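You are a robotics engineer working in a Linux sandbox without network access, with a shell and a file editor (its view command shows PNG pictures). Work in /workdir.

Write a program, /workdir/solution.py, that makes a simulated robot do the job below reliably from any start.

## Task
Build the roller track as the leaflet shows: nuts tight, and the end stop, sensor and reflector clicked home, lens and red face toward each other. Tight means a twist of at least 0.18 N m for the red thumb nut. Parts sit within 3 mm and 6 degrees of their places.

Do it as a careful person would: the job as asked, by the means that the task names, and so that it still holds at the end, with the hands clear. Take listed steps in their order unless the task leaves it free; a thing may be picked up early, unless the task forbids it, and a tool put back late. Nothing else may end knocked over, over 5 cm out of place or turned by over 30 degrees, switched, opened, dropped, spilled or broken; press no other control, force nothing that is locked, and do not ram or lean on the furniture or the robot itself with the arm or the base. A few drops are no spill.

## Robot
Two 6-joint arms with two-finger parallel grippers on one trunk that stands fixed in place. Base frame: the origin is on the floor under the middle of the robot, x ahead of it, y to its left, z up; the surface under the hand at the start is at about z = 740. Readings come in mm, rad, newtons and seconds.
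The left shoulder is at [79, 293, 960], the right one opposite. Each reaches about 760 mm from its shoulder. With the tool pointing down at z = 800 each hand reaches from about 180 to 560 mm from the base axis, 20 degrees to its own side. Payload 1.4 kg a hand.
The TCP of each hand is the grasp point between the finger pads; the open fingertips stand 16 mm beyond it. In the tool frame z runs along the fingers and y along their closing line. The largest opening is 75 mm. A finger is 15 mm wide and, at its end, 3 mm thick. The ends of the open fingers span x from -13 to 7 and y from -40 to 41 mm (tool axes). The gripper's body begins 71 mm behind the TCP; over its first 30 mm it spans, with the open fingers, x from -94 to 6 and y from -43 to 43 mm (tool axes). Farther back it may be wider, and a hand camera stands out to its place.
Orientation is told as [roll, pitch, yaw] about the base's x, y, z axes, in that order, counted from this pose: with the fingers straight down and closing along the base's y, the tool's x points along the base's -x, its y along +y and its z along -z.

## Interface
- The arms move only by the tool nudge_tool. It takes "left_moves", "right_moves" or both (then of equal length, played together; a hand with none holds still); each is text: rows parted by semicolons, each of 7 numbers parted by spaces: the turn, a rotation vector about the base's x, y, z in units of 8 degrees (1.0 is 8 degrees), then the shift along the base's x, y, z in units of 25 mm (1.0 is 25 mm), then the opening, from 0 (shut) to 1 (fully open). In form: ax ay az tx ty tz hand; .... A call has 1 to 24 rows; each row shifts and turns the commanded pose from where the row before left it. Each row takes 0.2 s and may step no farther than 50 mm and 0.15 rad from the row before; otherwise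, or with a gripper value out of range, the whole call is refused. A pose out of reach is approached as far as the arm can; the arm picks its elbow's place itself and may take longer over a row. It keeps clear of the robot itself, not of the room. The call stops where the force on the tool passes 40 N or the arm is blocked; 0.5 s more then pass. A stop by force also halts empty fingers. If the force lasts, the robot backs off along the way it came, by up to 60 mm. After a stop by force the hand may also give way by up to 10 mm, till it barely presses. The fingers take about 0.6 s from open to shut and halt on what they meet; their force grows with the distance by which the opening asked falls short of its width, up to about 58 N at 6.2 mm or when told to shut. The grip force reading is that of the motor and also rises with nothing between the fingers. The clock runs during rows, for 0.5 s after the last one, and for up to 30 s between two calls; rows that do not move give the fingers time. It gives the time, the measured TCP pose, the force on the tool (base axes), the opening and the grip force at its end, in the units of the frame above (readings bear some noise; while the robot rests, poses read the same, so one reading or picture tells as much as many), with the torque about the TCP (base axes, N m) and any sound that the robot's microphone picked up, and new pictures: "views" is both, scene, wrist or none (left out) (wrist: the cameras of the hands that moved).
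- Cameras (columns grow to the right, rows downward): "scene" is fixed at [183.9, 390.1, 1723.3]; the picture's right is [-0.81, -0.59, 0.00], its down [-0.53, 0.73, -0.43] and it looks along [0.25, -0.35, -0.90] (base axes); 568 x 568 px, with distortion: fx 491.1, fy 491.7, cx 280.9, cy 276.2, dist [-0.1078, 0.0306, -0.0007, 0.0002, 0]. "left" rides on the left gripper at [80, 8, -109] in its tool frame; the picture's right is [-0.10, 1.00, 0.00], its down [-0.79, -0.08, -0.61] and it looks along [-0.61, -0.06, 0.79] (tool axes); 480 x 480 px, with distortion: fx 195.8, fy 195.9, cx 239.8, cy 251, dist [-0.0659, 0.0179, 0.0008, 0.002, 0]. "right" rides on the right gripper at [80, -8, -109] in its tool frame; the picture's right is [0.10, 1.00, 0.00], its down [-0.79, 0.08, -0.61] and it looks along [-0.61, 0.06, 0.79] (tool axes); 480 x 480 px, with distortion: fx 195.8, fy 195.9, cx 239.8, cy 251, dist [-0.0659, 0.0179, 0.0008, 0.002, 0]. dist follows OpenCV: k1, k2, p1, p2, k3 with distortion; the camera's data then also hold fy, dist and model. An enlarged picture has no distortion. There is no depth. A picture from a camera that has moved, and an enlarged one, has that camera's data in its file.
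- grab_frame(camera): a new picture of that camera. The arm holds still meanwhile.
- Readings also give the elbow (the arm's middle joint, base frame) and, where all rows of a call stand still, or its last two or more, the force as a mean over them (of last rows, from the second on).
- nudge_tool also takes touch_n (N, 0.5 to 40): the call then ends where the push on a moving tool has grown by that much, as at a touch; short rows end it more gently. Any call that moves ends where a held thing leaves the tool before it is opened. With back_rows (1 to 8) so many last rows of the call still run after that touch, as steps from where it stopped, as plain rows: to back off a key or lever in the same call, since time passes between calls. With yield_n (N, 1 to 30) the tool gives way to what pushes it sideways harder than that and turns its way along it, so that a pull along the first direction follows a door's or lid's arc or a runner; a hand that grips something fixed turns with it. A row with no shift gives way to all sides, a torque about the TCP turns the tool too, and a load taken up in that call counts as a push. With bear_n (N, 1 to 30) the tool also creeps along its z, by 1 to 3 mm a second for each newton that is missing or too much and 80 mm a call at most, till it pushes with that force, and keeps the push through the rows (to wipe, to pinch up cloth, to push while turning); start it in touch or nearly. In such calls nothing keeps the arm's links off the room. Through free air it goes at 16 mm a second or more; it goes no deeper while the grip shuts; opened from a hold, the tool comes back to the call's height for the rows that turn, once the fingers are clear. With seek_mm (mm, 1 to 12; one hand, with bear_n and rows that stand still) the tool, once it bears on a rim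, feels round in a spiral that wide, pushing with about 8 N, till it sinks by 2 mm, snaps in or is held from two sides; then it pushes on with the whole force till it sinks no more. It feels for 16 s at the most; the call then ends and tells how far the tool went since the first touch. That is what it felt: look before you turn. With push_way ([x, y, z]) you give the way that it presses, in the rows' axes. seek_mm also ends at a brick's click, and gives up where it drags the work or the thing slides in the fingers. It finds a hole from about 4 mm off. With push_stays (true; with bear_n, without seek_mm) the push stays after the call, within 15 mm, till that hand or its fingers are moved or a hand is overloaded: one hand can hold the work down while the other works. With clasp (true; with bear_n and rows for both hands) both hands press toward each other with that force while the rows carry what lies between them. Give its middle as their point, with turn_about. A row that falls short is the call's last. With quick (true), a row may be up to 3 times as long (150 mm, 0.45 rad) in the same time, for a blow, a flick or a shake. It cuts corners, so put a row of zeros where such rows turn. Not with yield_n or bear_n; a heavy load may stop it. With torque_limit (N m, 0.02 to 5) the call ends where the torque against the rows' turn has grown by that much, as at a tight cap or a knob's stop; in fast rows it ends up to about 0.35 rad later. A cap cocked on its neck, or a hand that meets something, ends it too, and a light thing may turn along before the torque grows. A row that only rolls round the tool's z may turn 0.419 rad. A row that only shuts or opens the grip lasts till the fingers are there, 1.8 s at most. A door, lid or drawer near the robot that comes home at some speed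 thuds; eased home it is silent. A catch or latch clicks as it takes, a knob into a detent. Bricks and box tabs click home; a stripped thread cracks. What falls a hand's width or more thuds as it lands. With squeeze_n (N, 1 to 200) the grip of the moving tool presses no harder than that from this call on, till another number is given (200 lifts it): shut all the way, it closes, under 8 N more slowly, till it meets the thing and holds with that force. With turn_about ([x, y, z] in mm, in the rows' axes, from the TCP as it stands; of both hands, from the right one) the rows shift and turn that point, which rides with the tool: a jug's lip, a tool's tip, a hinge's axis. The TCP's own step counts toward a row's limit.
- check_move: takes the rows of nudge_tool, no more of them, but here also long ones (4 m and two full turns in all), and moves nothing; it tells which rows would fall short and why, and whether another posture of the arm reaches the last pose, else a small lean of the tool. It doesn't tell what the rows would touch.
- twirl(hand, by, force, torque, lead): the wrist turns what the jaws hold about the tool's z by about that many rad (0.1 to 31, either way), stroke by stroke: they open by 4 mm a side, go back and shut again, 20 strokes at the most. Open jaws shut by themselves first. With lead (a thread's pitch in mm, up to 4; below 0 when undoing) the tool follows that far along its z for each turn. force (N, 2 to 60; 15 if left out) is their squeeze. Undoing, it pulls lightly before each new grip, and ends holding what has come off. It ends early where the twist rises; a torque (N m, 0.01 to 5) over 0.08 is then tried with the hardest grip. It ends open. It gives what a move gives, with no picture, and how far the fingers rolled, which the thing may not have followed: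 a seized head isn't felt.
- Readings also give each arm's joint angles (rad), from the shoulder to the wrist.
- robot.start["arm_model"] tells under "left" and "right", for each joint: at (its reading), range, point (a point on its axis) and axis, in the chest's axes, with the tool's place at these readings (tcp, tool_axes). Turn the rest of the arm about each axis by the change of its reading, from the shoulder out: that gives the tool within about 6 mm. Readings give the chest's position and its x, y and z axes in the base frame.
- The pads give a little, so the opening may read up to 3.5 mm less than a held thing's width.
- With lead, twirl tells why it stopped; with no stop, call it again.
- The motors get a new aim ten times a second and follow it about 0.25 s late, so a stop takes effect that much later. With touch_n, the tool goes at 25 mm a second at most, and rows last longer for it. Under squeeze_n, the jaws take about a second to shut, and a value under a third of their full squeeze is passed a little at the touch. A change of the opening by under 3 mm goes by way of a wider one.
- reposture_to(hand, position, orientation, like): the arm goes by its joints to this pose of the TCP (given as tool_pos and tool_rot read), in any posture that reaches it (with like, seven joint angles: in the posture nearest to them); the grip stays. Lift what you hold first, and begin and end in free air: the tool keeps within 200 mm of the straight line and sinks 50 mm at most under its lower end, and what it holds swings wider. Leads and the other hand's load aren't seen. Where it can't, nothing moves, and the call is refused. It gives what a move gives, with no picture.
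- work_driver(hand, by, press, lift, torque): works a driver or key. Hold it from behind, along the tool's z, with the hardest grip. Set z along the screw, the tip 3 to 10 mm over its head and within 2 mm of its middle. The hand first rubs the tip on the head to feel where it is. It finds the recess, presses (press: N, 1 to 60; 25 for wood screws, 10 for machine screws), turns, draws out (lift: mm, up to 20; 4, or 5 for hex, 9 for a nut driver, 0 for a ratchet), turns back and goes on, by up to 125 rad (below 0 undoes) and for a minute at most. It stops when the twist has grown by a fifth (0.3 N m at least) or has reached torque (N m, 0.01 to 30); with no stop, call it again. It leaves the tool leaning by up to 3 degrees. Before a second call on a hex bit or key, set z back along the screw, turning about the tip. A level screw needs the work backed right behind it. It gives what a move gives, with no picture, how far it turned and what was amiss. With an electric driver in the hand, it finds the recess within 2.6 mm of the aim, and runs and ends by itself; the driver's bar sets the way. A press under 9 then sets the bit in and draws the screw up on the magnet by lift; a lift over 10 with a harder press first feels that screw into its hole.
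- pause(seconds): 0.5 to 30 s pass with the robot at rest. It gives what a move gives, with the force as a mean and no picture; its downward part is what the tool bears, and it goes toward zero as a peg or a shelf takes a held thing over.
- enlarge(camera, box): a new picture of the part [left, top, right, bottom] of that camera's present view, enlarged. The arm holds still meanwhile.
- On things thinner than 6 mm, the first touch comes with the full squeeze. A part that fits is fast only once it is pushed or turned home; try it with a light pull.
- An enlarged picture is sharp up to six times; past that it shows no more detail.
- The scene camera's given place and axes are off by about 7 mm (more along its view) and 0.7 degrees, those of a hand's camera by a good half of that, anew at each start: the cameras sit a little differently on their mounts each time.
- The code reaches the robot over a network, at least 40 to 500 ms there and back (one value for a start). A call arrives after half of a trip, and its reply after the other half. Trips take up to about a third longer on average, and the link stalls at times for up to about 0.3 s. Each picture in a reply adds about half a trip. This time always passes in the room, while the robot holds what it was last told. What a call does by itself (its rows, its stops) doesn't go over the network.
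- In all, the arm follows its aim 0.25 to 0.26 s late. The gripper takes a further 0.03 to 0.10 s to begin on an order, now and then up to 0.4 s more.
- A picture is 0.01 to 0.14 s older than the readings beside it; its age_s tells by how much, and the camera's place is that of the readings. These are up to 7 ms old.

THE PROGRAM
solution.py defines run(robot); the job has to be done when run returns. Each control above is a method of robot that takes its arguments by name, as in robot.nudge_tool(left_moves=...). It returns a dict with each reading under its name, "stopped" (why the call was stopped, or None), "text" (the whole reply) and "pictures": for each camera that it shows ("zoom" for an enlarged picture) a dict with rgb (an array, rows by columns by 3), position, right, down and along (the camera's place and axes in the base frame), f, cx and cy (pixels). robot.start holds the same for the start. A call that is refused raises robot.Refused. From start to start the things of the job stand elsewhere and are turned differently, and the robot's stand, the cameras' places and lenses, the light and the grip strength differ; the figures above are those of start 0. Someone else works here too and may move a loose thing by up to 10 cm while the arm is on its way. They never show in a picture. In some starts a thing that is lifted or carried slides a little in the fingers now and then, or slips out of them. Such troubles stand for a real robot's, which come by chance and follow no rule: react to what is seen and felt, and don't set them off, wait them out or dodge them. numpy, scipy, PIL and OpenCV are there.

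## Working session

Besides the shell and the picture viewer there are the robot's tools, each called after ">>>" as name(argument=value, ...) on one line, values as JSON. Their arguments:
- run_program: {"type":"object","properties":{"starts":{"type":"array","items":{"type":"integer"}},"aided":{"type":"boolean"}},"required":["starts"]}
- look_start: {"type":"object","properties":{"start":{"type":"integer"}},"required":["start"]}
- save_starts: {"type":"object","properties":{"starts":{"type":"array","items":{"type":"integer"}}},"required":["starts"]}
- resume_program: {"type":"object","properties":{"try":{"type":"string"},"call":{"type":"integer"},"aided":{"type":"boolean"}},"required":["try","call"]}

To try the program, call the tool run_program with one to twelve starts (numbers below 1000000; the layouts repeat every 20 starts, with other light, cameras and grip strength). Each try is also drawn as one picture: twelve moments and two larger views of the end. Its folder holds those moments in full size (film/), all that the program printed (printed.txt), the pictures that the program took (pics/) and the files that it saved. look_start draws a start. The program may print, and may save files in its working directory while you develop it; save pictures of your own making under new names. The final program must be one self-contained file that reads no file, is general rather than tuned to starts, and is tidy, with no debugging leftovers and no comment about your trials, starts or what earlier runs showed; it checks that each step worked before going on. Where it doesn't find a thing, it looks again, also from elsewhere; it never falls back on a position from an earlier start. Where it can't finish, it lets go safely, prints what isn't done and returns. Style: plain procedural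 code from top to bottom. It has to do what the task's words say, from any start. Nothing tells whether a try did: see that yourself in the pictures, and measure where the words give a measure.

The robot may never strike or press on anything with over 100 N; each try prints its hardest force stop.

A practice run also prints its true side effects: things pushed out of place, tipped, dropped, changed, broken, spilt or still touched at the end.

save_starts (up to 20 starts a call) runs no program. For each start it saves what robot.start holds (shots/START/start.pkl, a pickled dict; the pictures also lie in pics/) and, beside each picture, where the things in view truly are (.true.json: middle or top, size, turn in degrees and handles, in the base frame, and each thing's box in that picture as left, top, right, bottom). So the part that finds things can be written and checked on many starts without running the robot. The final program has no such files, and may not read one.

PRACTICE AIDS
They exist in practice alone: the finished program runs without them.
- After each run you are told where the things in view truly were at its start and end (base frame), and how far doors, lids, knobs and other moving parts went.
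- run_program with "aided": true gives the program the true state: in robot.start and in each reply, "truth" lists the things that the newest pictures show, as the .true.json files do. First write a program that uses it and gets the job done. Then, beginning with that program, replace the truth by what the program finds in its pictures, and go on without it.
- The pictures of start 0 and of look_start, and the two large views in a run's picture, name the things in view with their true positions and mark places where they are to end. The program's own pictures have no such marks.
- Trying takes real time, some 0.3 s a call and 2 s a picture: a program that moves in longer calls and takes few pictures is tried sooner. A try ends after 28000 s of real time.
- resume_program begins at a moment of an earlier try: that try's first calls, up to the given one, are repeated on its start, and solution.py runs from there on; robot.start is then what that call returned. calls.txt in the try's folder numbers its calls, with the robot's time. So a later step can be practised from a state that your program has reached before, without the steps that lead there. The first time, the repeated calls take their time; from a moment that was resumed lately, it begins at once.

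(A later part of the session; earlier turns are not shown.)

```bash
cd /workdir && ls && wc -l src/*.py
```

```text
dev
pics
runs
shots
solution.py
src
start0
tmp
   89 src/a_head.py
   47 src/b_kin.py
  222 src/c_models.py
  258 src/d_vision.py
  252 src/e_belief.py
  236 src/f_motion.py
  195 src/g_survey.py
  199 src/h_plan.py
  186 src/i_handle.py
  130 src/j_bring.py
  153 src/k_steps.py
   62 src/z_dev.py
 2029 total
```

```bash
cd /workdir && cat src/a_head.py src/b_kin.py src/c_models.py
```

```text
"""Builds the roller track that the leaflet shows, with two soft arms and their hand cameras.

Lengths are in mm and poses are 4 x 4 matrices in the base frame.  Parts are measured by fitting
edge models to pictures; every fit also refines a model of the arms' errors.
"""
from functools import lru_cache
from itertools import product

import cv2
import numpy as np
from scipy.linalg import eigh
from scipy.spatial import ConvexHull
from scipy.spatial.transform import Rotation

TABLE = 740.0
HANDS = ('left', 'right')
SIDE = {'left': 1, 'right': -1}
UP = np.array([0.0, 0.0, 1.0])


# ---------------------------------------------------------------- geometry

def shift(x=0.0, y=0.0, z=0.0):
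    T = np.eye(4)
    T[:3, 3] = x, y, z
    return T


def spin(axis, angle):
    T = np.eye(4)
    j, k = (axis + 1) % 3, (axis + 2) % 3
    T[j, j] = T[k, k] = np.cos(angle)
    T[k, j] = np.sin(angle)
    T[j, k] = -T[k, j]
    return T


def rot_x(degrees):
    return spin(0, np.radians(degrees))


def rot_y(degrees):
    return spin(1, np.radians(degrees))


def rot_z(degrees):
    return spin(2, np.radians(degrees))


def inverse(T):
    out = np.eye(4)
    out[:3, :3] = T[:3, :3].T
    out[:3, 3] = -T[:3, :3].T @ T[:3, 3]
    return out


def apply(T, points):
    return np.asarray(points, float) @ T[:3, :3].T + T[:3, 3]


def nudged(T, d):
    """T shifted by d[:3] and turned about its own origin by d[3:], both in the outer axes."""
    out = np.eye(4)
    out[:3, :3] = cv2.Rodrigues(np.array(d[3:6], float))[0] @ T[:3, :3]
    out[:3, 3] = T[:3, 3] + d[:3]
    return out


def gap(A, B):
    """The d with nudged(B, d) == A."""
    return np.r_[A[:3, 3] - B[:3, 3], Rotation.from_matrix(A[:3, :3] @ B[:3, :3].T).as_rotvec()]


def unit(v):
    return v / np.maximum(np.linalg.norm(v, axis=-1, keepdims=True), 1e-9)


def yaw_of(T):
    return np.degrees(np.arctan2(T[1, 0], T[0, 0]))


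def wrap(degrees, period=360.0):
    return (degrees + period / 2) % period - period / 2


def on_table(x, y, yaw=0.0):
    return shift(x, y, TABLE) @ rot_z(yaw)


# ---------------------------------------------------------------- arm kinematics

JOINT_LOW = np.array([-2.583, -1.536, 0.26, -1.536, 0.035, -2.059])
JOINT_HIGH = np.array([3.019, 2.059, 3.054, 1.536, 3.107, 2.059])
TOOL_DOWN = rot_y(180)


def chain(hand, q):
    """The tool's pose, and a point on each joint's axis with that axis."""
    s = -SIDE[hand]
    links = ((shift(60, 300 * SIDE[hand], 960), 2, s, 0), (shift(20, 0, 0), 1, 1, 0), (shift(0, 0, 264), 1, 1, 0),
             (shift(-60, 0, 245), 1, 1, 0), (shift(0, 0, 74), 0, s, np.pi / 2), (np.eye(4), 2, s, 0))
    T, points, axes = np.eye(4), [], []
    for (link, axis, sign, zero), angle in zip(links, q):
        T = T @ link @ spin(axis, sign * (angle - zero))
        points.append(T[:3, 3])
        axes.append(sign * T[:3, axis])
    return T @ shift(44, 0, 166.3), np.array(points), np.array(axes)


def forward(hand, q):
    return chain(hand, q)[0]


def jacobian(hand, q):
    T, points, axes = chain(hand, q)
    return T, np.vstack([np.cross(axes, T[:3, 3] - points).T, axes.T])


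def joints_for(hand, T):
    """Joint angles for a tool pose or a stack of them; the arm is stretched toward one out of reach."""
    s = -SIDE[hand]
    x, y, z, place = (T[..., :3, k] for k in range(4))
    wrist = place - 44 * x - 166.3 * z - (60, 300 * SIDE[hand], 960)
    heading = np.arctan2(wrist[..., 1], wrist[..., 0])
    cos, sin = np.cos(heading), np.sin(heading)
    pitch = np.arctan2(cos * z[..., 0] + sin * z[..., 1], -z[..., 2])
    yaw = np.arcsin(np.clip(cos * z[..., 1] - sin * z[..., 0], -1, 1))
    unrolled = -np.stack([np.cos(pitch) * cos, np.cos(pitch) * sin, np.sin(pitch)], -1)
    roll = np.arctan2(-(unrolled * y).sum(-1), (unrolled * x).sum(-1))
    out, up = np.hypot(wrist[..., 0], wrist[..., 1]) - 20 - 74 * np.sin(pitch), wrist[..., 2] + 74 * np.cos(pitch)
    fore, bent = np.hypot(60, 245), np.arctan2(60, 245)
    elbow = np.arccos(np.clip((out ** 2 + up ** 2 - 264 ** 2 - fore ** 2) / (2 * 264 * fore), -1, 1))
    shoulder = np.arctan2(out, up) - np.arctan2(fore * np.sin(elbow), 264 + fore * np.cos(elbow))
    return np.stack([s * heading, shoulder, elbow + bent, np.pi - pitch - shoulder - elbow - bent, np.pi / 2 - s * yaw, s * roll], -1)


# ---------------------------------------------------------------- models of the things

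MARK, GREEN, GREY, BLACK, BLUE, YELLOW, RED, ORANGE, WOOD, NOTHING, HAND = range(11)


def new_model():
    return {'solids': [], 'points': np.zeros((0, 3)), 'tangents': np.zeros((0, 3)), 'tubes': [], 'colours': set()}


def add_line(model, a, b, margin=0.7):
    a, b = np.array(a, float), np.array(b, float)
    length = np.linalg.norm(b - a)
    along = np.linspace(margin, length - margin, max(int(length - 2 * margin) + 1, 1))
    model['points'] = np.vstack([model['points'], a + along[:, None] * (b - a) / length])
    model['tangents'] = np.vstack([model['tangents'], np.tile((b - a) / length, (len(along), 1))])


def add_ring(model, centre, axis, radius):
    u = unit(np.cross(axis, [0.3, 0.5, 0.8]))
    v = np.cross(axis, u)
    angle = np.linspace(0, 2 * np.pi, int(max(24, 6 * radius)), endpoint=False)[:, None]
    model['points'] = np.vstack([model['points'], centre + radius * (np.cos(angle) * u + np.sin(angle) * v)])
    model['tangents'] = np.vstack([model['tangents'], np.cos(angle) * v - np.sin(angle) * u])


def add_hull(model, corners, colour, side_colour=None):
    corners = np.array(corners, float)
    planes = np.unique(np.round(ConvexHull(corners).equations, 5), axis=0)
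    colours = np.where(np.abs(planes[:, 2]) < 0.5, side_colour or colour, colour)
    centre = corners.mean(0)
    model['colours'].add(colour)
    model['solids'].append({'planes': planes, 'colours': colours, 'centre': centre, 'corners': corners,
                            'reach': np.linalg.norm(corners - centre, axis=1).max()})


def add_box(model, xs, ys, zs, colour, edges='all', side_colour=None):
    add_hull(model, [(x, y, z) for x in xs for y in ys for z in zs], colour, side_colour)
    ring = [(xs[0], ys[0]), (xs[1], ys[0]), (xs[1], ys[1]), (xs[0], ys[1])]
    for a, b in zip(ring, ring[1:] + ring[:1]):
        if edges:
            add_line(model, (*a, zs[1]), (*b, zs[1]))
        if edges == 'all':
            add_line(model, (*a, zs[0]), (*b, zs[0]))
            add_line(model, (*a, zs[0]), (*a, zs[1]))


def add_tube(model, a, b, radius, colour, rings=(0, 1), sides=True):
    a, b = np.array(a, float), np.array(b, float)
    axis, half = unit(b - a), np.linalg.norm(b - a) / 2
    model['colours'].add(colour)
    model['solids'].append({'axis': axis, 'half': half, 'radius': radius, 'colour': colour, 'centre': (a + b) / 2,
                            'reach': np.hypot(half, radius)})
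    for end in rings:
        add_ring(model, (a, b)[end], axis, radius)
    if sides:
        model['tubes'].append((a, b, radius))


def both(half, middle=0.0):
    return middle - half, middle + half


def add_hole(model, x, z, radius):
    add_tube(model, (x, 0, z - 1), (x, 0, z + 0.05), radius, MARK, rings=(1,), sides=False)


# In the plate's frame x runs toward the end stop and y away from the label; z starts at the table.
PLATE_TOP, STUD_TOP, SOCKET_TOP = 12.0, 70.0, 24.5
RAIL_HEIGHT, STRIP_HEIGHT, NUT_HEIGHT = 34.0, 12.0, 15.0
STUD_X, STUD_Y = 125.0, 62.0
NOTCHES = 32.0 * np.arange(-3, 4)
CRADLE_NOTCHES = 36.0 * np.arange(-3, 4)
SOCKET_X, SOCKET_Y, SLOT_X = 64.0, 94.0, 156.0


def plate_model():
    model = new_model()
    add_box(model, both(169.6), both(107.5), (0, PLATE_TOP), GREY, edges='top', side_colour=GREEN)
    add_box(model, (-110.2, 9.8), (-100.7, -82.8), (PLATE_TOP, PLATE_TOP + 0.1), MARK, edges='top')
    add_box(model, both(8.75, SLOT_X), both(29.55), (PLATE_TOP, SOCKET_TOP), BLACK)
    for side in (-1, 1):
        add_box(model, both(10.7, SOCKET_X), both(10.7, side * SOCKET_Y), (PLATE_TOP, SOCKET_TOP), BLACK)
        for x in both(STUD_X):
            add_tube(model, (x, side * STUD_Y, PLATE_TOP), (x, side * STUD_Y, STUD_TOP - 0.7), 2.8, GREY)
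    return model


def rail_model():
    model, top = new_model(), RAIL_HEIGHT
    add_box(model, both(140), both(8), (0, 25), BLUE, edges=None)
    ends = [[(-140, 0), (-140, top)]]
    for x in NOTCHES:
        ends += [[(x - 5, top), (x - 3.1, top - 2.3), (x - 3.1, 25)], [(x + 3.1, 25), (x + 3.1, top - 2.3), (x + 5, top)]]
    ends.append([(140, top), (140, 0)])
    for start, end in zip(ends[::2], ends[1::2]):
        add_hull(model, [(x, y, z) for x, z in start + end for y in both(8)], BLUE)
    profile = sum(ends, [])
    for (x, z), (next_x, next_z) in zip(profile, profile[1:] + profile[:1]):
        add_line(model, (x, -8, z), (x, 8, z))
        for y in both(8):
            add_line(model, (x, y, z), (next_x, y, next_z))
    for x in both(STUD_X):
        add_hole(model, x, top, 3.6)
    return model


def strip_model():
    model = new_model()
    add_box(model, both(140), both(8), (0, STRIP_HEIGHT), YELLOW)
    for x in both(STUD_X):
        add_hole(model, x, STRIP_HEIGHT, 3.7)
    return model


def roller_model(colour):
    model = new_model()
    add_tube(model, (-51.7, 0, 0), (51.7, 0, 0), 9, colour)
    for side in (-1, 1):
        add_tube(model, (side * 51.7, 0, 0), (side * 67, 0, 0), 2.5, GREY, rings=(1,))
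    return model


def nut_model():
    model = new_model()
    add_tube(model, (0, 0, 4), (0, 0, NUT_HEIGHT), 12.7, RED)
    add_hole(model, 0, NUT_HEIGHT, 3.2)
    return model


def stop_model():
    model = new_model()
    add_box(model, both(25), both(4), (0, 60), BLACK)
    return model


def sensor_model():
    """The lens looks along +x, and so points the black triangle on top."""
    model = new_model()
    add_box(model, both(5.5), both(5.5), (0, 51), BLACK)
    add_box(model, (-12, 10), both(9.6), (51, 77.5), YELLOW)
    add_tube(model, (10, 0, 64), (12, 0, 64), 4.5, MARK, rings=(1,), sides=False)
    add_hull(model, [(x, y, z) for x, y in ((6, 0), (-8, -5.5), (-8, 5.5)) for z in (77, 77.6)], BLACK)
    return model


def reflector_model():
    """The red face looks along +x."""
    model = new_model()
    add_box(model, both(5.5), both(5.5), (0, 51), BLACK)
    add_box(model, (-4.7, 5.3), both(11.4), (51, 80), BLACK)
    add_box(model, (5.3, 6), both(10.4), (52, 79.3), RED)
    return model


def cradle_model():
    model = new_model()
    add_box(model, both(128), both(62), (0, 4), WOOD, edges=None)
    cuts = np.r_[-128, np.add.outer(CRADLE_NOTCHES, both(3.6)).ravel(), 128]
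    for ys in ((-62, -56), (56, 62)):
        add_box(model, both(128), ys, (4, 17.5), WOOD, edges=None)
        for xs in zip(cuts[::2], cuts[1::2]):
            add_box(model, xs, ys, (17.5, 23.3), WOOD, edges='top')
    return model


def holder_model():
    model = new_model()
    add_box(model, both(95), both(35), (0, 6), WOOD, edges='top', side_colour=GREEN)
    for xs, ys in ((both(9, 65), both(30)), (both(11, -5), both(11)), (both(11, -70), both(11))):
        add_box(model, xs, ys, (6, 14.4), WOOD, edges='top')
    return model


def table_model(outline):
    model = new_model()
    add_hull(model, [(x, y, z) for x, y in outline for z in (-30, 0)], GREEN)
    return model


@lru_cache(maxsize=32)
def finger_model(opening):
    """The true outline of both fingers, in the tool's frame."""
    model = new_model()
    cuts = ((16, 5.7, -5.3, 0, 2.73), (0, 6.4, -19, 0, 5.03), (-12.6, 7.1, -28.9, 0.5, 6.77), (-45, 7.1, -54.4, 1.5, 20.2))
    for side in (-1, 1):
        rings = [[(x, side * (opening / 2 + y), z) for x, y in ((front, inner), (front, outer), (back, inner), (back, inner + 2))]
                 for z, front, back, inner, outer in cuts]
        for low, high in zip(rings, rings[1:]):
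            add_hull(model, low + high, BLACK)
            for a, b in zip(low[:3], high):
                add_line(model, a, b, 0.27)
        for b in rings[0][1:3]:
            add_line(model, rings[0][0], b, 0.27)
    return model


@lru_cache(maxsize=32)
def gripper_model(opening):
    """All of the hand that can run into things."""
    model = new_model()
    model.update(solids=list(finger_model(opening)['solids']), points=finger_model(opening)['points'])
    for side in (-1, 1):
        add_box(model, (-72, 7), sorted((side * opening / 2, side * (opening / 2 + 20))), (-71, -45), BLACK)
    add_box(model, (-94, 7), both(46), (-101, -71), BLACK)
    add_box(model, (-80, 70), both(30), (-190, -101), BLACK)
    add_box(model, both(15, 80), both(22), both(15, -109), BLACK)
    return model


@lru_cache(maxsize=32)
def hand_model(opening):
    """A generous outline of the hand, which tells what it hides."""
    model = new_model()
    for side in (-1, 1):
        corners = ((8, -1.5, 18.5), (8, 5, 18.5), (-8, -1.5, 18.5), (-8, 5, 18.5), (9, -1.5, -71), (9, 27, -50),
                   (9, 27, -71), (-80, -1.5, -71), (-80, 12, -71))
        add_hull(model, [(x, side * (opening / 2 + y), z) for x, y, z in corners], HAND)
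    add_box(model, (-96, 10), both(56), (-105, -60), HAND, edges=None)
    add_tube(model, (-44, 0, -105), (-44, 0, -200), 36, HAND, rings=(), sides=False)
    return model
```

```bash
cd /workdir && cat src/d_vision.py
```

```text
# ---------------------------------------------------------------- pictures


def ramp(x, low, high):
    return np.clip((x - low) / (high - low), 0, 1)


def log_colours(rgb):
    """Greenness, warmth and brightness of each pixel."""
    r, g, b = np.moveaxis(np.log(rgb.astype(np.float32) + 5), -1, 0)
    return g - (r + b) / 2, r - b, (r + g + b) / 3


def colour_cast(picture):
    """The camera's cast, told by the green table that fills much of the picture."""
    green, warm, light = log_colours(cv2.blur(picture['rgb'], (5, 5)))
    table = (green > 0.125) & (green < 0.45) & (np.abs(warm) < 0.5) & (light > 3.9)
    for _ in range(3):
        middle = np.median(green[table]), np.median(warm[table])
        table = (np.abs(green - middle[0]) < 0.06) & (np.abs(warm - middle[1]) < 0.1) & (light > 3.9)
    return middle[0] - 0.195, middle[1] + 0.09


def make_view(picture, cast):
    """A picture with its lens data and a soft map for each colour of the kit."""
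    rgb = picture['rgb'].astype(np.float32)
    green, warm, light = log_colours(cv2.GaussianBlur(rgb, (0, 0), 0.8))
    green, warm = green - cast[0], warm - cast[1]
    maps = np.zeros((HAND + 1,) + green.shape, np.float32)
    maps[GREEN] = ramp(green, 0.06, 0.15) * ramp(warm, -0.75, -0.4) * ramp(warm, 0.6, 0.3)
    table = (maps[GREEN] > 0.9) & (light > 3.8)
    light = light - (np.percentile(light[table], 70) if table.sum() > 3000 else 4.6)
    dull = ramp(np.abs(warm), 0.6, 0.35) * ramp(green, -0.25, -0.15)
    maps[BLACK] = ramp(light, -0.45, -0.9) * dull * ramp(green, 0.22, 0.12)
    maps[GREEN] *= 1 - maps[BLACK]
    maps[BLUE] = ramp(warm, -0.35, -0.9)
    strong = ramp(warm, 0.45, 1.0)
    hue = green / np.maximum(warm, 0.3)
    maps[YELLOW] = strong * ramp(hue, 0.14, 0.26)
    maps[RED] = ramp(warm, 0.3, 0.8) * ramp(hue, -0.08, -0.22)
    maps[ORANGE] = strong * ramp(hue, 0.26, 0.14) * ramp(hue, -0.22, -0.08) * ramp(warm, 0.7, 1.1)
    maps[WOOD] = ramp(warm, 0.12, 0.25) * ramp(warm, 1.0, 0.7) * ramp(np.abs(green - 0.03), 0.16, 0.08)
    maps[GREY] = ramp(np.abs(green), 0.15, 0.06) * ramp(np.abs(warm), 0.35, 0.2) * ramp(light, -0.9, -0.45)
    return {'rgb': rgb, 'maps': maps, 'light': light, 'f': np.array([picture['f'], picture.get('fy', picture['f'])]),
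            'centre': np.array([picture['cx'], picture['cy']]), 'dist': np.array(picture.get('dist', np.zeros(5)), float),
            'size': np.array(green.shape[::-1])}


def distort(xy, dist):
    k1, k2, p1, p2, k3 = dist
    x, y = xy[..., 0], xy[..., 1]
    r2 = x * x + y * y
    gain = 1 + r2 * (k1 + r2 * (k2 + r2 * k3))
    return np.stack([x * gain + 2 * p1 * x * y + p2 * (r2 + 2 * x * x), y * gain + p1 * (r2 + 2 * y * y) + 2 * p2 * x * y], -1)


def project(view, points):
    """Pixels of points that are given in the camera's frame."""
    xy = np.clip(points[..., :2] / np.maximum(points[..., 2:], 1e-3), -3, 3)
    return distort(xy, view['dist']) * view['f'] + view['centre']


def rays(view, pixels):
    seen = (np.asarray(pixels, float) - view['centre']) / view['f']
    xy = seen.copy()
    for _ in range(12 if view['dist'].any() else 0):
        xy = xy + 0.9 * (seen - distort(xy, view['dist']))
    return unit(np.concatenate([xy, np.ones(xy.shape[:-1] + (1,))], -1))


def inside(view, pixels, margin=3):
    return np.all((pixels > margin) & (pixels < view['size'] - 1 - margin), axis=-1)


def lookup(image, pixels):
    pixels = pixels.astype(np.float32)
    return cv2.remap(image, pixels[..., 0], pixels[..., 1], cv2.INTER_LINEAR, borderMode=cv2.BORDER_REPLICATE)


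def cast_rays(directions, bodies):
    """What rays from the camera hit first: distance, colour, surface normal and body number.

    bodies are pairs of a model and its pose in the camera's frame."""
    count = len(directions)
    depth, colour = np.full(count, 1e6), np.full(count, NOTHING)
    normal, owner = np.zeros((count, 3)), np.full(count, -1)
    for number, (model, T) in enumerate(bodies):
        origin, local = inverse(T)[:3, 3], directions @ T[:3, :3]
        for solid in model['solids']:
            to_centre = solid['centre'] - origin
            along = local @ to_centre
            near = np.nonzero((to_centre @ to_centre - along ** 2 < solid['reach'] ** 2) & (along > -solid['reach']))[0]
            if not len(near):
                continue
            d = local[near]
            if 'planes' in solid:
                n, offset = solid['planes'][:, :3], solid['planes'][:, 3]
                slope = d @ n.T
                t = -(n @ origin + offset) / np.where(np.abs(slope) < 1e-9, 1e-9, slope)
                entries = np.where(slope < 0, t, -1e9)
                face = entries.argmax(1)
                enter, leave = entries.max(1), np.where(slope >= 0, t, 1e9).min(1)
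                faces, shades = n[face], solid['colours'][face]
            else:
                axis = solid['axis']
                slope, height = d @ axis, to_centre @ axis
                slope = np.where(np.abs(slope) < 1e-9, 1e-9, slope)
                flat, centre = d - slope[:, None] * axis, to_centre - height * axis
                a, b = np.maximum((flat ** 2).sum(1), 1e-12), flat @ centre
                root = b * b - a * (centre @ centre - solid['radius'] ** 2)
                width = np.sqrt(np.maximum(root, 0)) / a
                cap, wall = height / slope - solid['half'] / np.abs(slope), b / a - width
                enter = np.maximum(cap, wall)
                leave = np.where(root > 0, np.minimum(height / slope + solid['half'] / np.abs(slope), b / a + width), -1)
                faces = np.where((cap > wall)[:, None], -np.sign(slope)[:, None] * axis, unit(flat * wall[:, None] - centre))
                shades = np.full(len(d), solid['colour'])
            hit = (enter < leave) & (enter > 0) & (enter < depth[near])
            rows = near[hit]
            depth[rows], colour[rows], owner[rows] = enter[hit], shades[hit], number
            normal[rows] = faces[hit] @ T[:3, :3].T
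    return depth, colour, normal, owner


def edge_samples(view, model, T, others, spacing=4.0):
    """Points on those edges of the model that the camera sees, with the colour on either side."""
    points, tangents = [model['points']], [model['tangents']]
    eye = inverse(T)[:3, 3]
    for a, b, radius in model['tubes']:
        axis, length = unit(b - a), np.linalg.norm(b - a)
        out = eye - a - ((eye - a) @ axis) * axis
        lean = radius / max(np.linalg.norm(out), radius)
        along = np.arange(0.7, length - 0.5)[:, None]
        for sign in (1, -1):
            points.append(a + along * axis + radius * (lean * unit(out) + sign * np.sqrt(1 - lean ** 2) * np.cross(axis, unit(out))))
            tangents.append(np.tile(axis, (len(along), 1)))
    points, tangents = np.vstack(points), np.vstack(tangents)
    seen = apply(T, points)
    pixels = project(view, seen)
    step = project(view, apply(T, points + 0.1 * tangents)) - pixels
    length = np.where((seen[:, 2] > 10) & inside(view, pixels, 5), 10 * np.linalg.norm(step, axis=1), 0)
    keep = np.nonzero(np.diff(np.floor(np.cumsum(np.minimum(length, spacing)) / spacing), prepend=0) > 0)[0]
    points, tangents, seen, pixels = points[keep], tangents[keep], seen[keep], pixels[keep]
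    across = unit(step[keep])[:, ::-1] * [-1, 1]
    probes = pixels + np.array([-2.5, -0.3, 0.3, 2.5])[:, None, None] * across
    depth, colour, normal, owner = cast_rays(rays(view, probes).reshape(-1, 3), [(model, T)] + others)
    depth, colour, owner = (a.reshape(4, -1) for a in (depth, colour, owner))
    normal = normal.reshape(4, -1, 3)
    distance = np.linalg.norm(seen, axis=1)
    slack = 1.5 + 4 * distance / view['f'][0]
    clear = (depth[1:3].min(0) > distance - slack) & (depth[1:3].max(0) > distance - 0.5 * slack) & (owner[1:3] == 0).any(0)
    clear &= (colour[0] == colour[1]) & (colour[2] == colour[3]) & (colour != HAND).all(0)
    flat = ((normal[0] * normal[1]).sum(1) > 0.5) & ((normal[2] * normal[3]).sum(1) > 0.5)
    crease = flat & (((normal[1] * normal[2]).sum(1) < 0.8) | (np.abs(depth[1] - depth[2]) > 2 * slack))
    good = clear & ((colour[1] != colour[2]) | (crease & (colour[1] != GREEN) & (colour[1] != BLACK)))
    colour = np.where(np.isin(colour[1:3], (MARK, NOTHING)).any(0), MARK, colour[1:3])
    return points[good], tangents[good], across[good], colour[0][good], colour[1][good]


def colour_steps(view, places, before, after):
    """How much each place has of the colour before an edge rather than the colour after it."""
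    value = np.zeros(places.shape[:2], np.float32)
    for colours, sign in ((before, 1), (after, -1)):
        for colour in np.unique(colours):
            rows = colours == colour
            value[rows] += sign * lookup(view['maps'][colour], places[rows])
    return value


def find_edges(view, pixels, across, before, after, reach):
    """For each sample the offset (pixels) to the matching edge of the picture, and a weight."""
    span = int(reach) + 5
    offsets = np.arange(-span, span + 0.1, 0.5)
    places = pixels[:, None] + offsets[None, :, None] * across[:, None]
    sideways = 1.2 * across[:, None, ::-1] * [1, -1]
    profile = sum(lookup(view['rgb'], places + k * sideways) for k in (-1, 0, 1)) / 3
    value = colour_steps(view, places, before, after)
    step = sum(np.roll(value, k, 1) - np.roll(value, -k, 1) for k in (2, 4, 6)) / 3
    contrast = np.linalg.norm(np.roll(profile, -3, 1) - np.roll(profile, 3, 1), axis=2)
    same = before == after
    step = np.minimum(step, 1.2) * ramp(contrast, 3, 15) + 0.15 * ramp(contrast, 0, 150) * (step > 0.3)
    step[same] = 0.6 * contrast[same] / (contrast[same] + 12) if reach <= 3 else 0
    step = np.where(np.abs(offsets) <= reach, step * (1 - 0.35 * (offsets / reach) ** 2), 0)
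    best, rows = step.argmax(1), np.arange(len(pixels))
    strength = step[rows, best]
    for _ in range(2):
        window = np.clip(best[:, None] + np.arange(-5, 6), 0, len(offsets) - 1)
        local = profile[rows[:, None], window] ** 2.6    # blur is even in linear light
        slope = (np.diff(local, axis=1) * unit(local[:, -1] - local[:, 0])[:, None]).sum(2)
        slope = np.maximum(slope - 0.3 * slope.max(1, keepdims=True), 0) + 1e-6
        found = offsets[best] + (slope * np.arange(-2.25, 2.3, 0.5)).sum(1) / slope.sum(1)
        best = np.clip(np.round((found + span) * 2).astype(int), 0, len(offsets) - 1)
    return found, ramp(strength, 0.2, 0.6) * np.where(same, 0.5, 1) * inside(view, pixels + found[:, None] * across)


def edge_rows(view, T, points, tangents):
    """Pixels and normals of edge samples, and how a nudge of the body moves each along its normal."""
    seen = apply(T, points)
    pixels = project(view, seen)
    slopes = np.stack([project(view, seen + 0.01 * axis) - pixels for axis in np.eye(3)], -1) / 0.01
    across = unit(np.einsum('nij,nj->ni', slopes, tangents @ T[:3, :3].T))[:, ::-1] * [-1, 1]
    linear = np.einsum('ni,nij->nj', across, slopes)
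    return pixels, across, np.hstack([linear, np.cross(seen - T[:3, 3], linear)])


def best_slide(view, pixels, across, before, after, reach):
    """The shift in the picture that best lays the model's outline on the colours."""
    rows = np.nonzero(before != after)[0]
    rows = rows[::max(1, len(rows) // 150)]
    stride = max(1.5, reach / 16)
    grid = np.mgrid[-16:17, -16:17].reshape(2, -1).T * stride
    grid = grid[np.linalg.norm(grid, axis=1) <= reach]
    score = 0
    for sign in (-1, 1):
        places = (pixels[rows] + sign * (1.5 + stride) * across[rows])[:, None] + grid
        score = score - sign * (colour_steps(view, places, before[rows], after[rows]) * inside(view, places, 0)).mean(0)
    return grid[np.argmax(score * (1 - 0.3 * (grid ** 2).sum(1) / reach ** 2))]


def fit_model(view, model, guess, spread, others):
    """Fits a model's pose in the camera's frame, from a guess with the covariance spread.

    Gives the pose, the information that the picture alone holds about it, the number of samples on
    the outline, the share of them that was found, and that share for the worst way of moving."""
    T, prior = guess, np.linalg.inv(spread)
    failed = {'pose': guess, 'information': np.zeros((6, 6)), 'count': 0, 'share': 0.0, 'support': 0.0}
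    points, tangents, across, before, after = edge_samples(view, model, T, others)
    if (before != after).sum() < 8:
        return failed
    pixels, across, J = edge_rows(view, T, points, tangents)
    doubt = 2.5 * np.sqrt(np.mean(np.einsum('ni,ij,nj->n', J, spread, J)))
    if doubt > 5:
        slide = best_slide(view, pixels, across, before, after, min(1.3 * doubt, 130))
        weight = 20 / len(J) / max(1.5, doubt / 12) ** 2
        T = nudged(T, np.linalg.solve(weight * J.T @ J + prior, weight * J.T @ (across @ slide)))
    reaches = [r for r in (24, 16, 11, 8) if r < 0.6 * doubt] + [6, 4, 3, 2.5, 2]
    for reach in reaches:
        if reach not in (4, 2.5):
            points, tangents, across, before, after = edge_samples(view, model, T, others)
        if (before != after).sum() < 8:
            return failed
        pixels, across, J = edge_rows(view, T, points, tangents)
        found, weight = find_edges(view, pixels, across, before, after, reach)
        noise = max(0.35, reach / 6)
        base = weight * min(0.5, 60 / max(weight.sum(), 1)) / noise ** 2
        d = np.zeros(6)
        for width in (3, 2, 1.5, 1, 1):
            w = base / (1 + ((found - J @ d) / (1.5 * noise * width)) ** 2) ** 2
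            H = (J * w[:, None]).T @ J
            d = np.linalg.solve(H + prior, J.T @ (w * found) + prior @ gap(guess, T))
        T = nudged(T, d)
    outline = before != after
    matched = (weight > 0.3) & (np.abs(found - J @ d) < 1.2)
    told = outline | (before == MARK)
    floor = 3 * np.diag(np.repeat((J ** 2).mean(0).reshape(2, 3).sum(1), 3))
    support = eigh(J[told & matched].T @ J[told & matched] + floor, J[told].T @ J[told] + floor, eigvals_only=True)[0]
    return {'pose': T, 'information': H, 'count': int(outline.sum()), 'share': matched[outline].mean(), 'support': support}
```

```bash
cd /workdir && cat src/e_belief.py
```

```text
# ---------------------------------------------------------------- what the robot believes

# frames: for each name its parent, its pose there, its model and its six places in the covariance.
# A hand's pose follows from the joint readings, their backlash, steady offsets and a passing wobble.
frames, arms, session = {}, {}, {}
BACKLASH = np.array([35, 10, 8, 8, 10, 12]) * 1e-4
WOBBLE = 0.0028
VIEWS_KEPT = 16
LYING = (4, 4, 0.1, 0.001, 0.001, 0.04)


def camera_mount(hand):
    return shift(80, 8 * SIDE[hand], -109) @ rot_z(5.71 * SIDE[hand]) @ rot_y(-37.7) @ rot_z(90)


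def new_slot(sigmas):
    size = len(session['cov'])
    session['cov'] = np.pad(session['cov'], (0, 6))
    session['cov'][size:, size:] = np.diag(np.square(sigmas))
    return slice(size, size + 6)


def put(name, parent, pose, sigmas, model=None):
    """Enters a thing, or enters it anew, with errors of its own."""
    if name not in frames:
        frames[name] = {'slot': new_slot(sigmas), 'model': None}
    frames[name].update(parent=parent, pose=pose, model=model or frames[name]['model'])
    slot = frames[name]['slot']
    session['cov'][slot] = session['cov'][:, slot] = 0
    doubt(name, sigmas)


def doubt(name, sigmas):
    slot = arms[name]['wobble slot'] if name in HANDS else frames[name]['slot']
    session['cov'][slot, slot] += np.diag(np.square(np.broadcast_to(sigmas, 6)))


def true_joints(hand):
    arm = arms[hand]
    return arm['read'] - arm['play'] * arm['backlash'] + arm['offsets'] + arm['wobble']


def where(name):
    if name is None:
        return np.eye(4)
    return forward(name, true_joints(name)) if name in HANDS else where(frames[name]['parent']) @ frames[name]['pose']


def relative(name, base):
    return inverse(where(base)) @ where(name)


def carried(slopes, start, end):
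    """How a nudge of the pose start moves the pose end that rides on it."""
    return np.vstack([slopes[:3] + np.cross(slopes[3:].T, end[:3, 3] - start[:3, 3]).T, slopes[3:]])


def in_axes(T):
    return np.kron(np.eye(2), T[:3, :3])


def slopes_of(name):
    """How each error in the covariance nudges a frame."""
    slopes = np.zeros((6, len(session['cov'])))
    if name in HANDS:
        arm, J = arms[name], jacobian(name, true_joints(name))[1]
        slopes[:, arm['offsets slot']], slopes[:, arm['wobble slot']], slopes[:, arm['backlash slot']] = J, J, -J * arm['play']
    elif name is not None:
        parent = frames[name]['parent']
        slopes = carried(slopes_of(parent), where(parent), where(name))
        slopes[:, frames[name]['slot']] += in_axes(where(parent))
    return slopes


def relative_slopes(name, base):
    return in_axes(where(base)).T @ (slopes_of(name) - carried(slopes_of(base), where(base), where(name)))


def sigmas_of(name, base='table'):
    slopes = relative_slopes(name, base)
    return np.sqrt(np.abs(np.diag(slopes @ session['cov'] @ slopes.T)))


def tie(name, parent, source=None):
    """Lets a frame ride on a parent, from where it (or source) is now and with the errors of that."""
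    slopes, slot = relative_slopes(source or name, parent), frames[name]['slot']
    cross = slopes @ session['cov']
    own = cross @ slopes.T
    frames[name].update(pose=relative(source or name, parent), parent=parent)
    session['cov'][slot], session['cov'][:, slot] = cross, cross.T
    session['cov'][slot, slot] = own


def absorb(slopes, information, pull):
    """The Kalman step for a measurement in information form."""
    cross = session['cov'] @ slopes.T
    gain = cross @ np.linalg.inv(np.eye(6) + information @ slopes @ cross)
    change = gain @ pull
    cov = session['cov'] - gain @ information @ cross.T
    session['cov'] = (cov + cov.T) / 2
    for frame in frames.values():
        frame['pose'] = nudged(frame['pose'], change[frame['slot']])
    for arm in arms.values():
        for error in ('offsets', 'wobble', 'backlash'):
            arm[error] = arm[error] + change[arm[error + ' slot']]


def read_joints(reply, hand):
    T = shift(*reply[hand + '_tool_pos'])
    T[:3, :3] = Rotation.from_euler('xyz', reply[hand + '_tool_rot']).as_matrix()
    return joints_for(hand, T @ TOOL_DOWN)


def take_readings(reply):
    session['clicked'] |= 'click' in reply.get('text', '').lower()
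    for hand, arm in arms.items():
        step = read_joints(reply, hand) - arm['read']
        arm['read'] = arm['read'] + step
        arm['play'] = np.clip(arm['play'] + step / np.maximum(arm['backlash'], 0.001), -1, 1)
        arm['width'] = reply[hand + '_gripper_width']
        arm['force'] = np.array(reply[hand + '_wrist_force'])
        keep, slot = np.exp(-np.abs(step).sum() / 0.8), arm['wobble slot']
        arm['wobble'] = keep * arm['wobble']
        session['cov'][slot] *= keep
        session['cov'][:, slot] *= keep
        doubt(hand, np.hypot(WOBBLE * np.sqrt(1 - keep ** 2), np.clip(np.abs(step), 0.0003, 0.001)))
    return reply


def begin(robot):
    frames.clear()
    session.update(robot=robot, cov=np.zeros((0, 0)), casts={}, views=0, fitted=[], faced=set(), clicked=False)
    put('table', None, shift(0, 0, TABLE - 1), (0, 0, 3, 0, 0, 0), table_model([(200, -900), (200, 900), (1200, -900), (1200, 900)]))
    for hand in HANDS:
        q = read_joints(robot.start, hand)
        arms[hand] = {'read': q, 'aim': q, 'opening': 75.0, 'holds': None, 'astray': False, 'loaded': False, 'weight': 0.0,
                      'way': np.zeros(6), 'sag': np.zeros(6), 'stick': STICTION, 'push': np.zeros(6),
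                      'play': np.zeros(6), 'offsets': np.zeros(6), 'wobble': np.zeros(6),
                      'backlash': BACKLASH, 'backlash slot': new_slot(0.6 * BACKLASH),
                      'offsets slot': new_slot([0.015, 0.015, 0.015, 0.045, 0.045, 0.045]), 'wobble slot': new_slot([WOBBLE] * 6)}
        put(hand + ' camera', hand, camera_mount(hand), (3.5, 3.5, 3.5, 0.005, 0.005, 0.005))
    take_readings(robot.start)


# ---------------------------------------------------------------- looking

def things(kind=''):
    return [name for name, frame in frames.items() if frame['model'] and name != 'table' and name.startswith(kind)]


def arm_bodies(hand, with_links):
    """Models and poses of the parts of an arm that can hide things."""
    bodies = [(hand_model(arms[hand]['width']), where(hand))]
    if with_links:
        links, points = new_model(), chain(hand, true_joints(hand))[1]
        for a, b in ((points[1], points[2]), (points[2], points[3]), (points[3], points[4]),
                     apply(where(hand), [(90, 0, -100), (-44, 0, -150)])):
            add_tube(links, a, b, 45, HAND, rings=(), sides=False)
        bodies.append((links, np.eye(4)))
    return bodies


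def snap(hand):
    """A new view of a hand's camera; the place it was taken from becomes a frame of its own."""
    picture = session['robot'].grab_frame(camera=hand)['pictures'][hand]
    if hand not in session['casts']:
        session['casts'][hand] = colour_cast(picture)
    view = make_view(picture, session['casts'][hand])
    session['views'] += 1
    frame = f"view {session['views'] % VIEWS_KEPT}"
    put(frame, None, np.eye(4), np.zeros(6))
    tie(frame, None, hand + ' camera')
    to_camera = inverse(where(frame))
    view.update(hand=hand, frame=frame,
                bodies=[(model, to_camera @ T) for side in HANDS for model, T in arm_bodies(side, side != hand)])
    return view


def pixels_of(view, name, points):
    """Where a view shows points of a frame; those behind the camera are left out."""
    seen = apply(relative(name, view['frame']), points)
    return project(view, seen[seen[:, 2] > 0.3 * np.linalg.norm(seen, axis=1)])


def zoom(view, name, points, margin=12):
    """An enlarged view of these points of a frame, or None if they are out of sight."""
    pixels = pixels_of(view, name, points)
    pixels = pixels[inside(view, pixels)]
    if not len(pixels):
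        return None
    half = np.clip(np.ptp(pixels, axis=0).max() / 2 + margin, 40, 200)
    middle = np.clip((pixels.min(0) + pixels.max(0)) / 2, half, view['size'] - half)
    box = [int(round(v)) for v in (*(middle - half), *(middle + half))]
    picture = session['robot'].enlarge(camera=view['hand'], box=box)['pictures']['zoom']
    return {**view, **make_view(picture, session['casts'][view['hand']])}


def surroundings(view, name):
    to_camera = inverse(where(view['frame']))
    return [(frames[thing]['model'], to_camera @ where(thing)) for thing in things() + ['table'] if thing != name] + view['bodies']


def try_fit(view, name, model=None, others=None, slack=0.0):
    """Fits a thing in a view, without believing the result yet; slack (mm) widens the search."""
    guess, slopes = relative(name, view['frame']), relative_slopes(name, view['frame'])
    pixel = np.linalg.norm(guess[:3, 3]) / view['f'][0]
    search = 2 * slopes @ session['cov'] @ slopes.T + np.diag(np.repeat([0.5 * pixel + slack, 0.002 + 0.004 * slack], 3) ** 2)
    fit = fit_model(view, model or frames[name]['model'], guess, search, surroundings(view, name) if others is None else others)
    move = gap(fit['pose'], guess)
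    soften = np.linalg.inv(np.eye(6) + fit['information'] @ np.diag(np.repeat([0.05 + 0.1 * pixel, 0.0007], 3) ** 2))
    return {**fit, 'information': soften @ fit['information'], 'pull': soften @ (fit['information'] + np.linalg.inv(search)) @ move,
            'surprise': move @ np.linalg.solve(search, move), 'merit': fit['share'] + fit['support'], 'slack': slack}


def measure(view, name, blame=None):
    """Fits a thing in a view and takes the result over.  None: not in sight; False: not where expected.

    A surprise is laid on the thing, or on the frame blame."""
    fit = try_fit(view, name)
    for slack in (4, 10):
        if fit['count'] >= 10 and fit['merit'] < 1.45:
            wider = try_fit(view, name, slack=slack)
            fit = wider if wider['merit'] > fit['merit'] + 0.15 and wider['count'] > 0.6 * fit['count'] else fit
    note('fit', view, name, fit)
    if fit['count'] < 10:
        return None
    if fit['share'] < 0.6 or fit['support'] < 0.3:
        return False
    if fit['surprise'] > 20 or fit['slack']:
        doubt(blame or name, (fit['slack'] + np.sqrt(fit['surprise'] / 10)) * np.repeat([1, 0.004], 3))
    absorb(relative_slopes(name, view['frame']), fit['information'], fit['pull'])
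    return True


def likeness(view, model, T):
    """How well a model at the pose T in the camera's frame explains the colours that it covers."""
    outline = project(view, apply(T, model['points']))
    low, high = np.maximum(outline.min(0), 0), np.minimum(outline.max(0), view['size'] - 1)
    pixels = np.stack(np.meshgrid(*np.linspace(low, high, 50).T), -1).reshape(-1, 2)
    colour, owner = cast_rays(rays(view, pixels), [(model, T)] + view['bodies'])[1::2]
    x, y = np.clip(np.round(pixels), 0, view['size'] - 1).astype(int)[(owner == 0) & (colour != MARK)].T
    return view['maps'][colour[(owner == 0) & (colour != MARK)], y, x].sum() / (len(x) + 5)


def measure_fingers(view):
    """Ties the camera to the fingers that it sees."""
    hand = view['hand']
    fit = try_fit(view, hand, finger_model(arms[hand]['width']), [])
    if fit['share'] > 0.7:
        absorb(relative_slopes(hand, view['frame']), fit['information'], fit['pull'])
```

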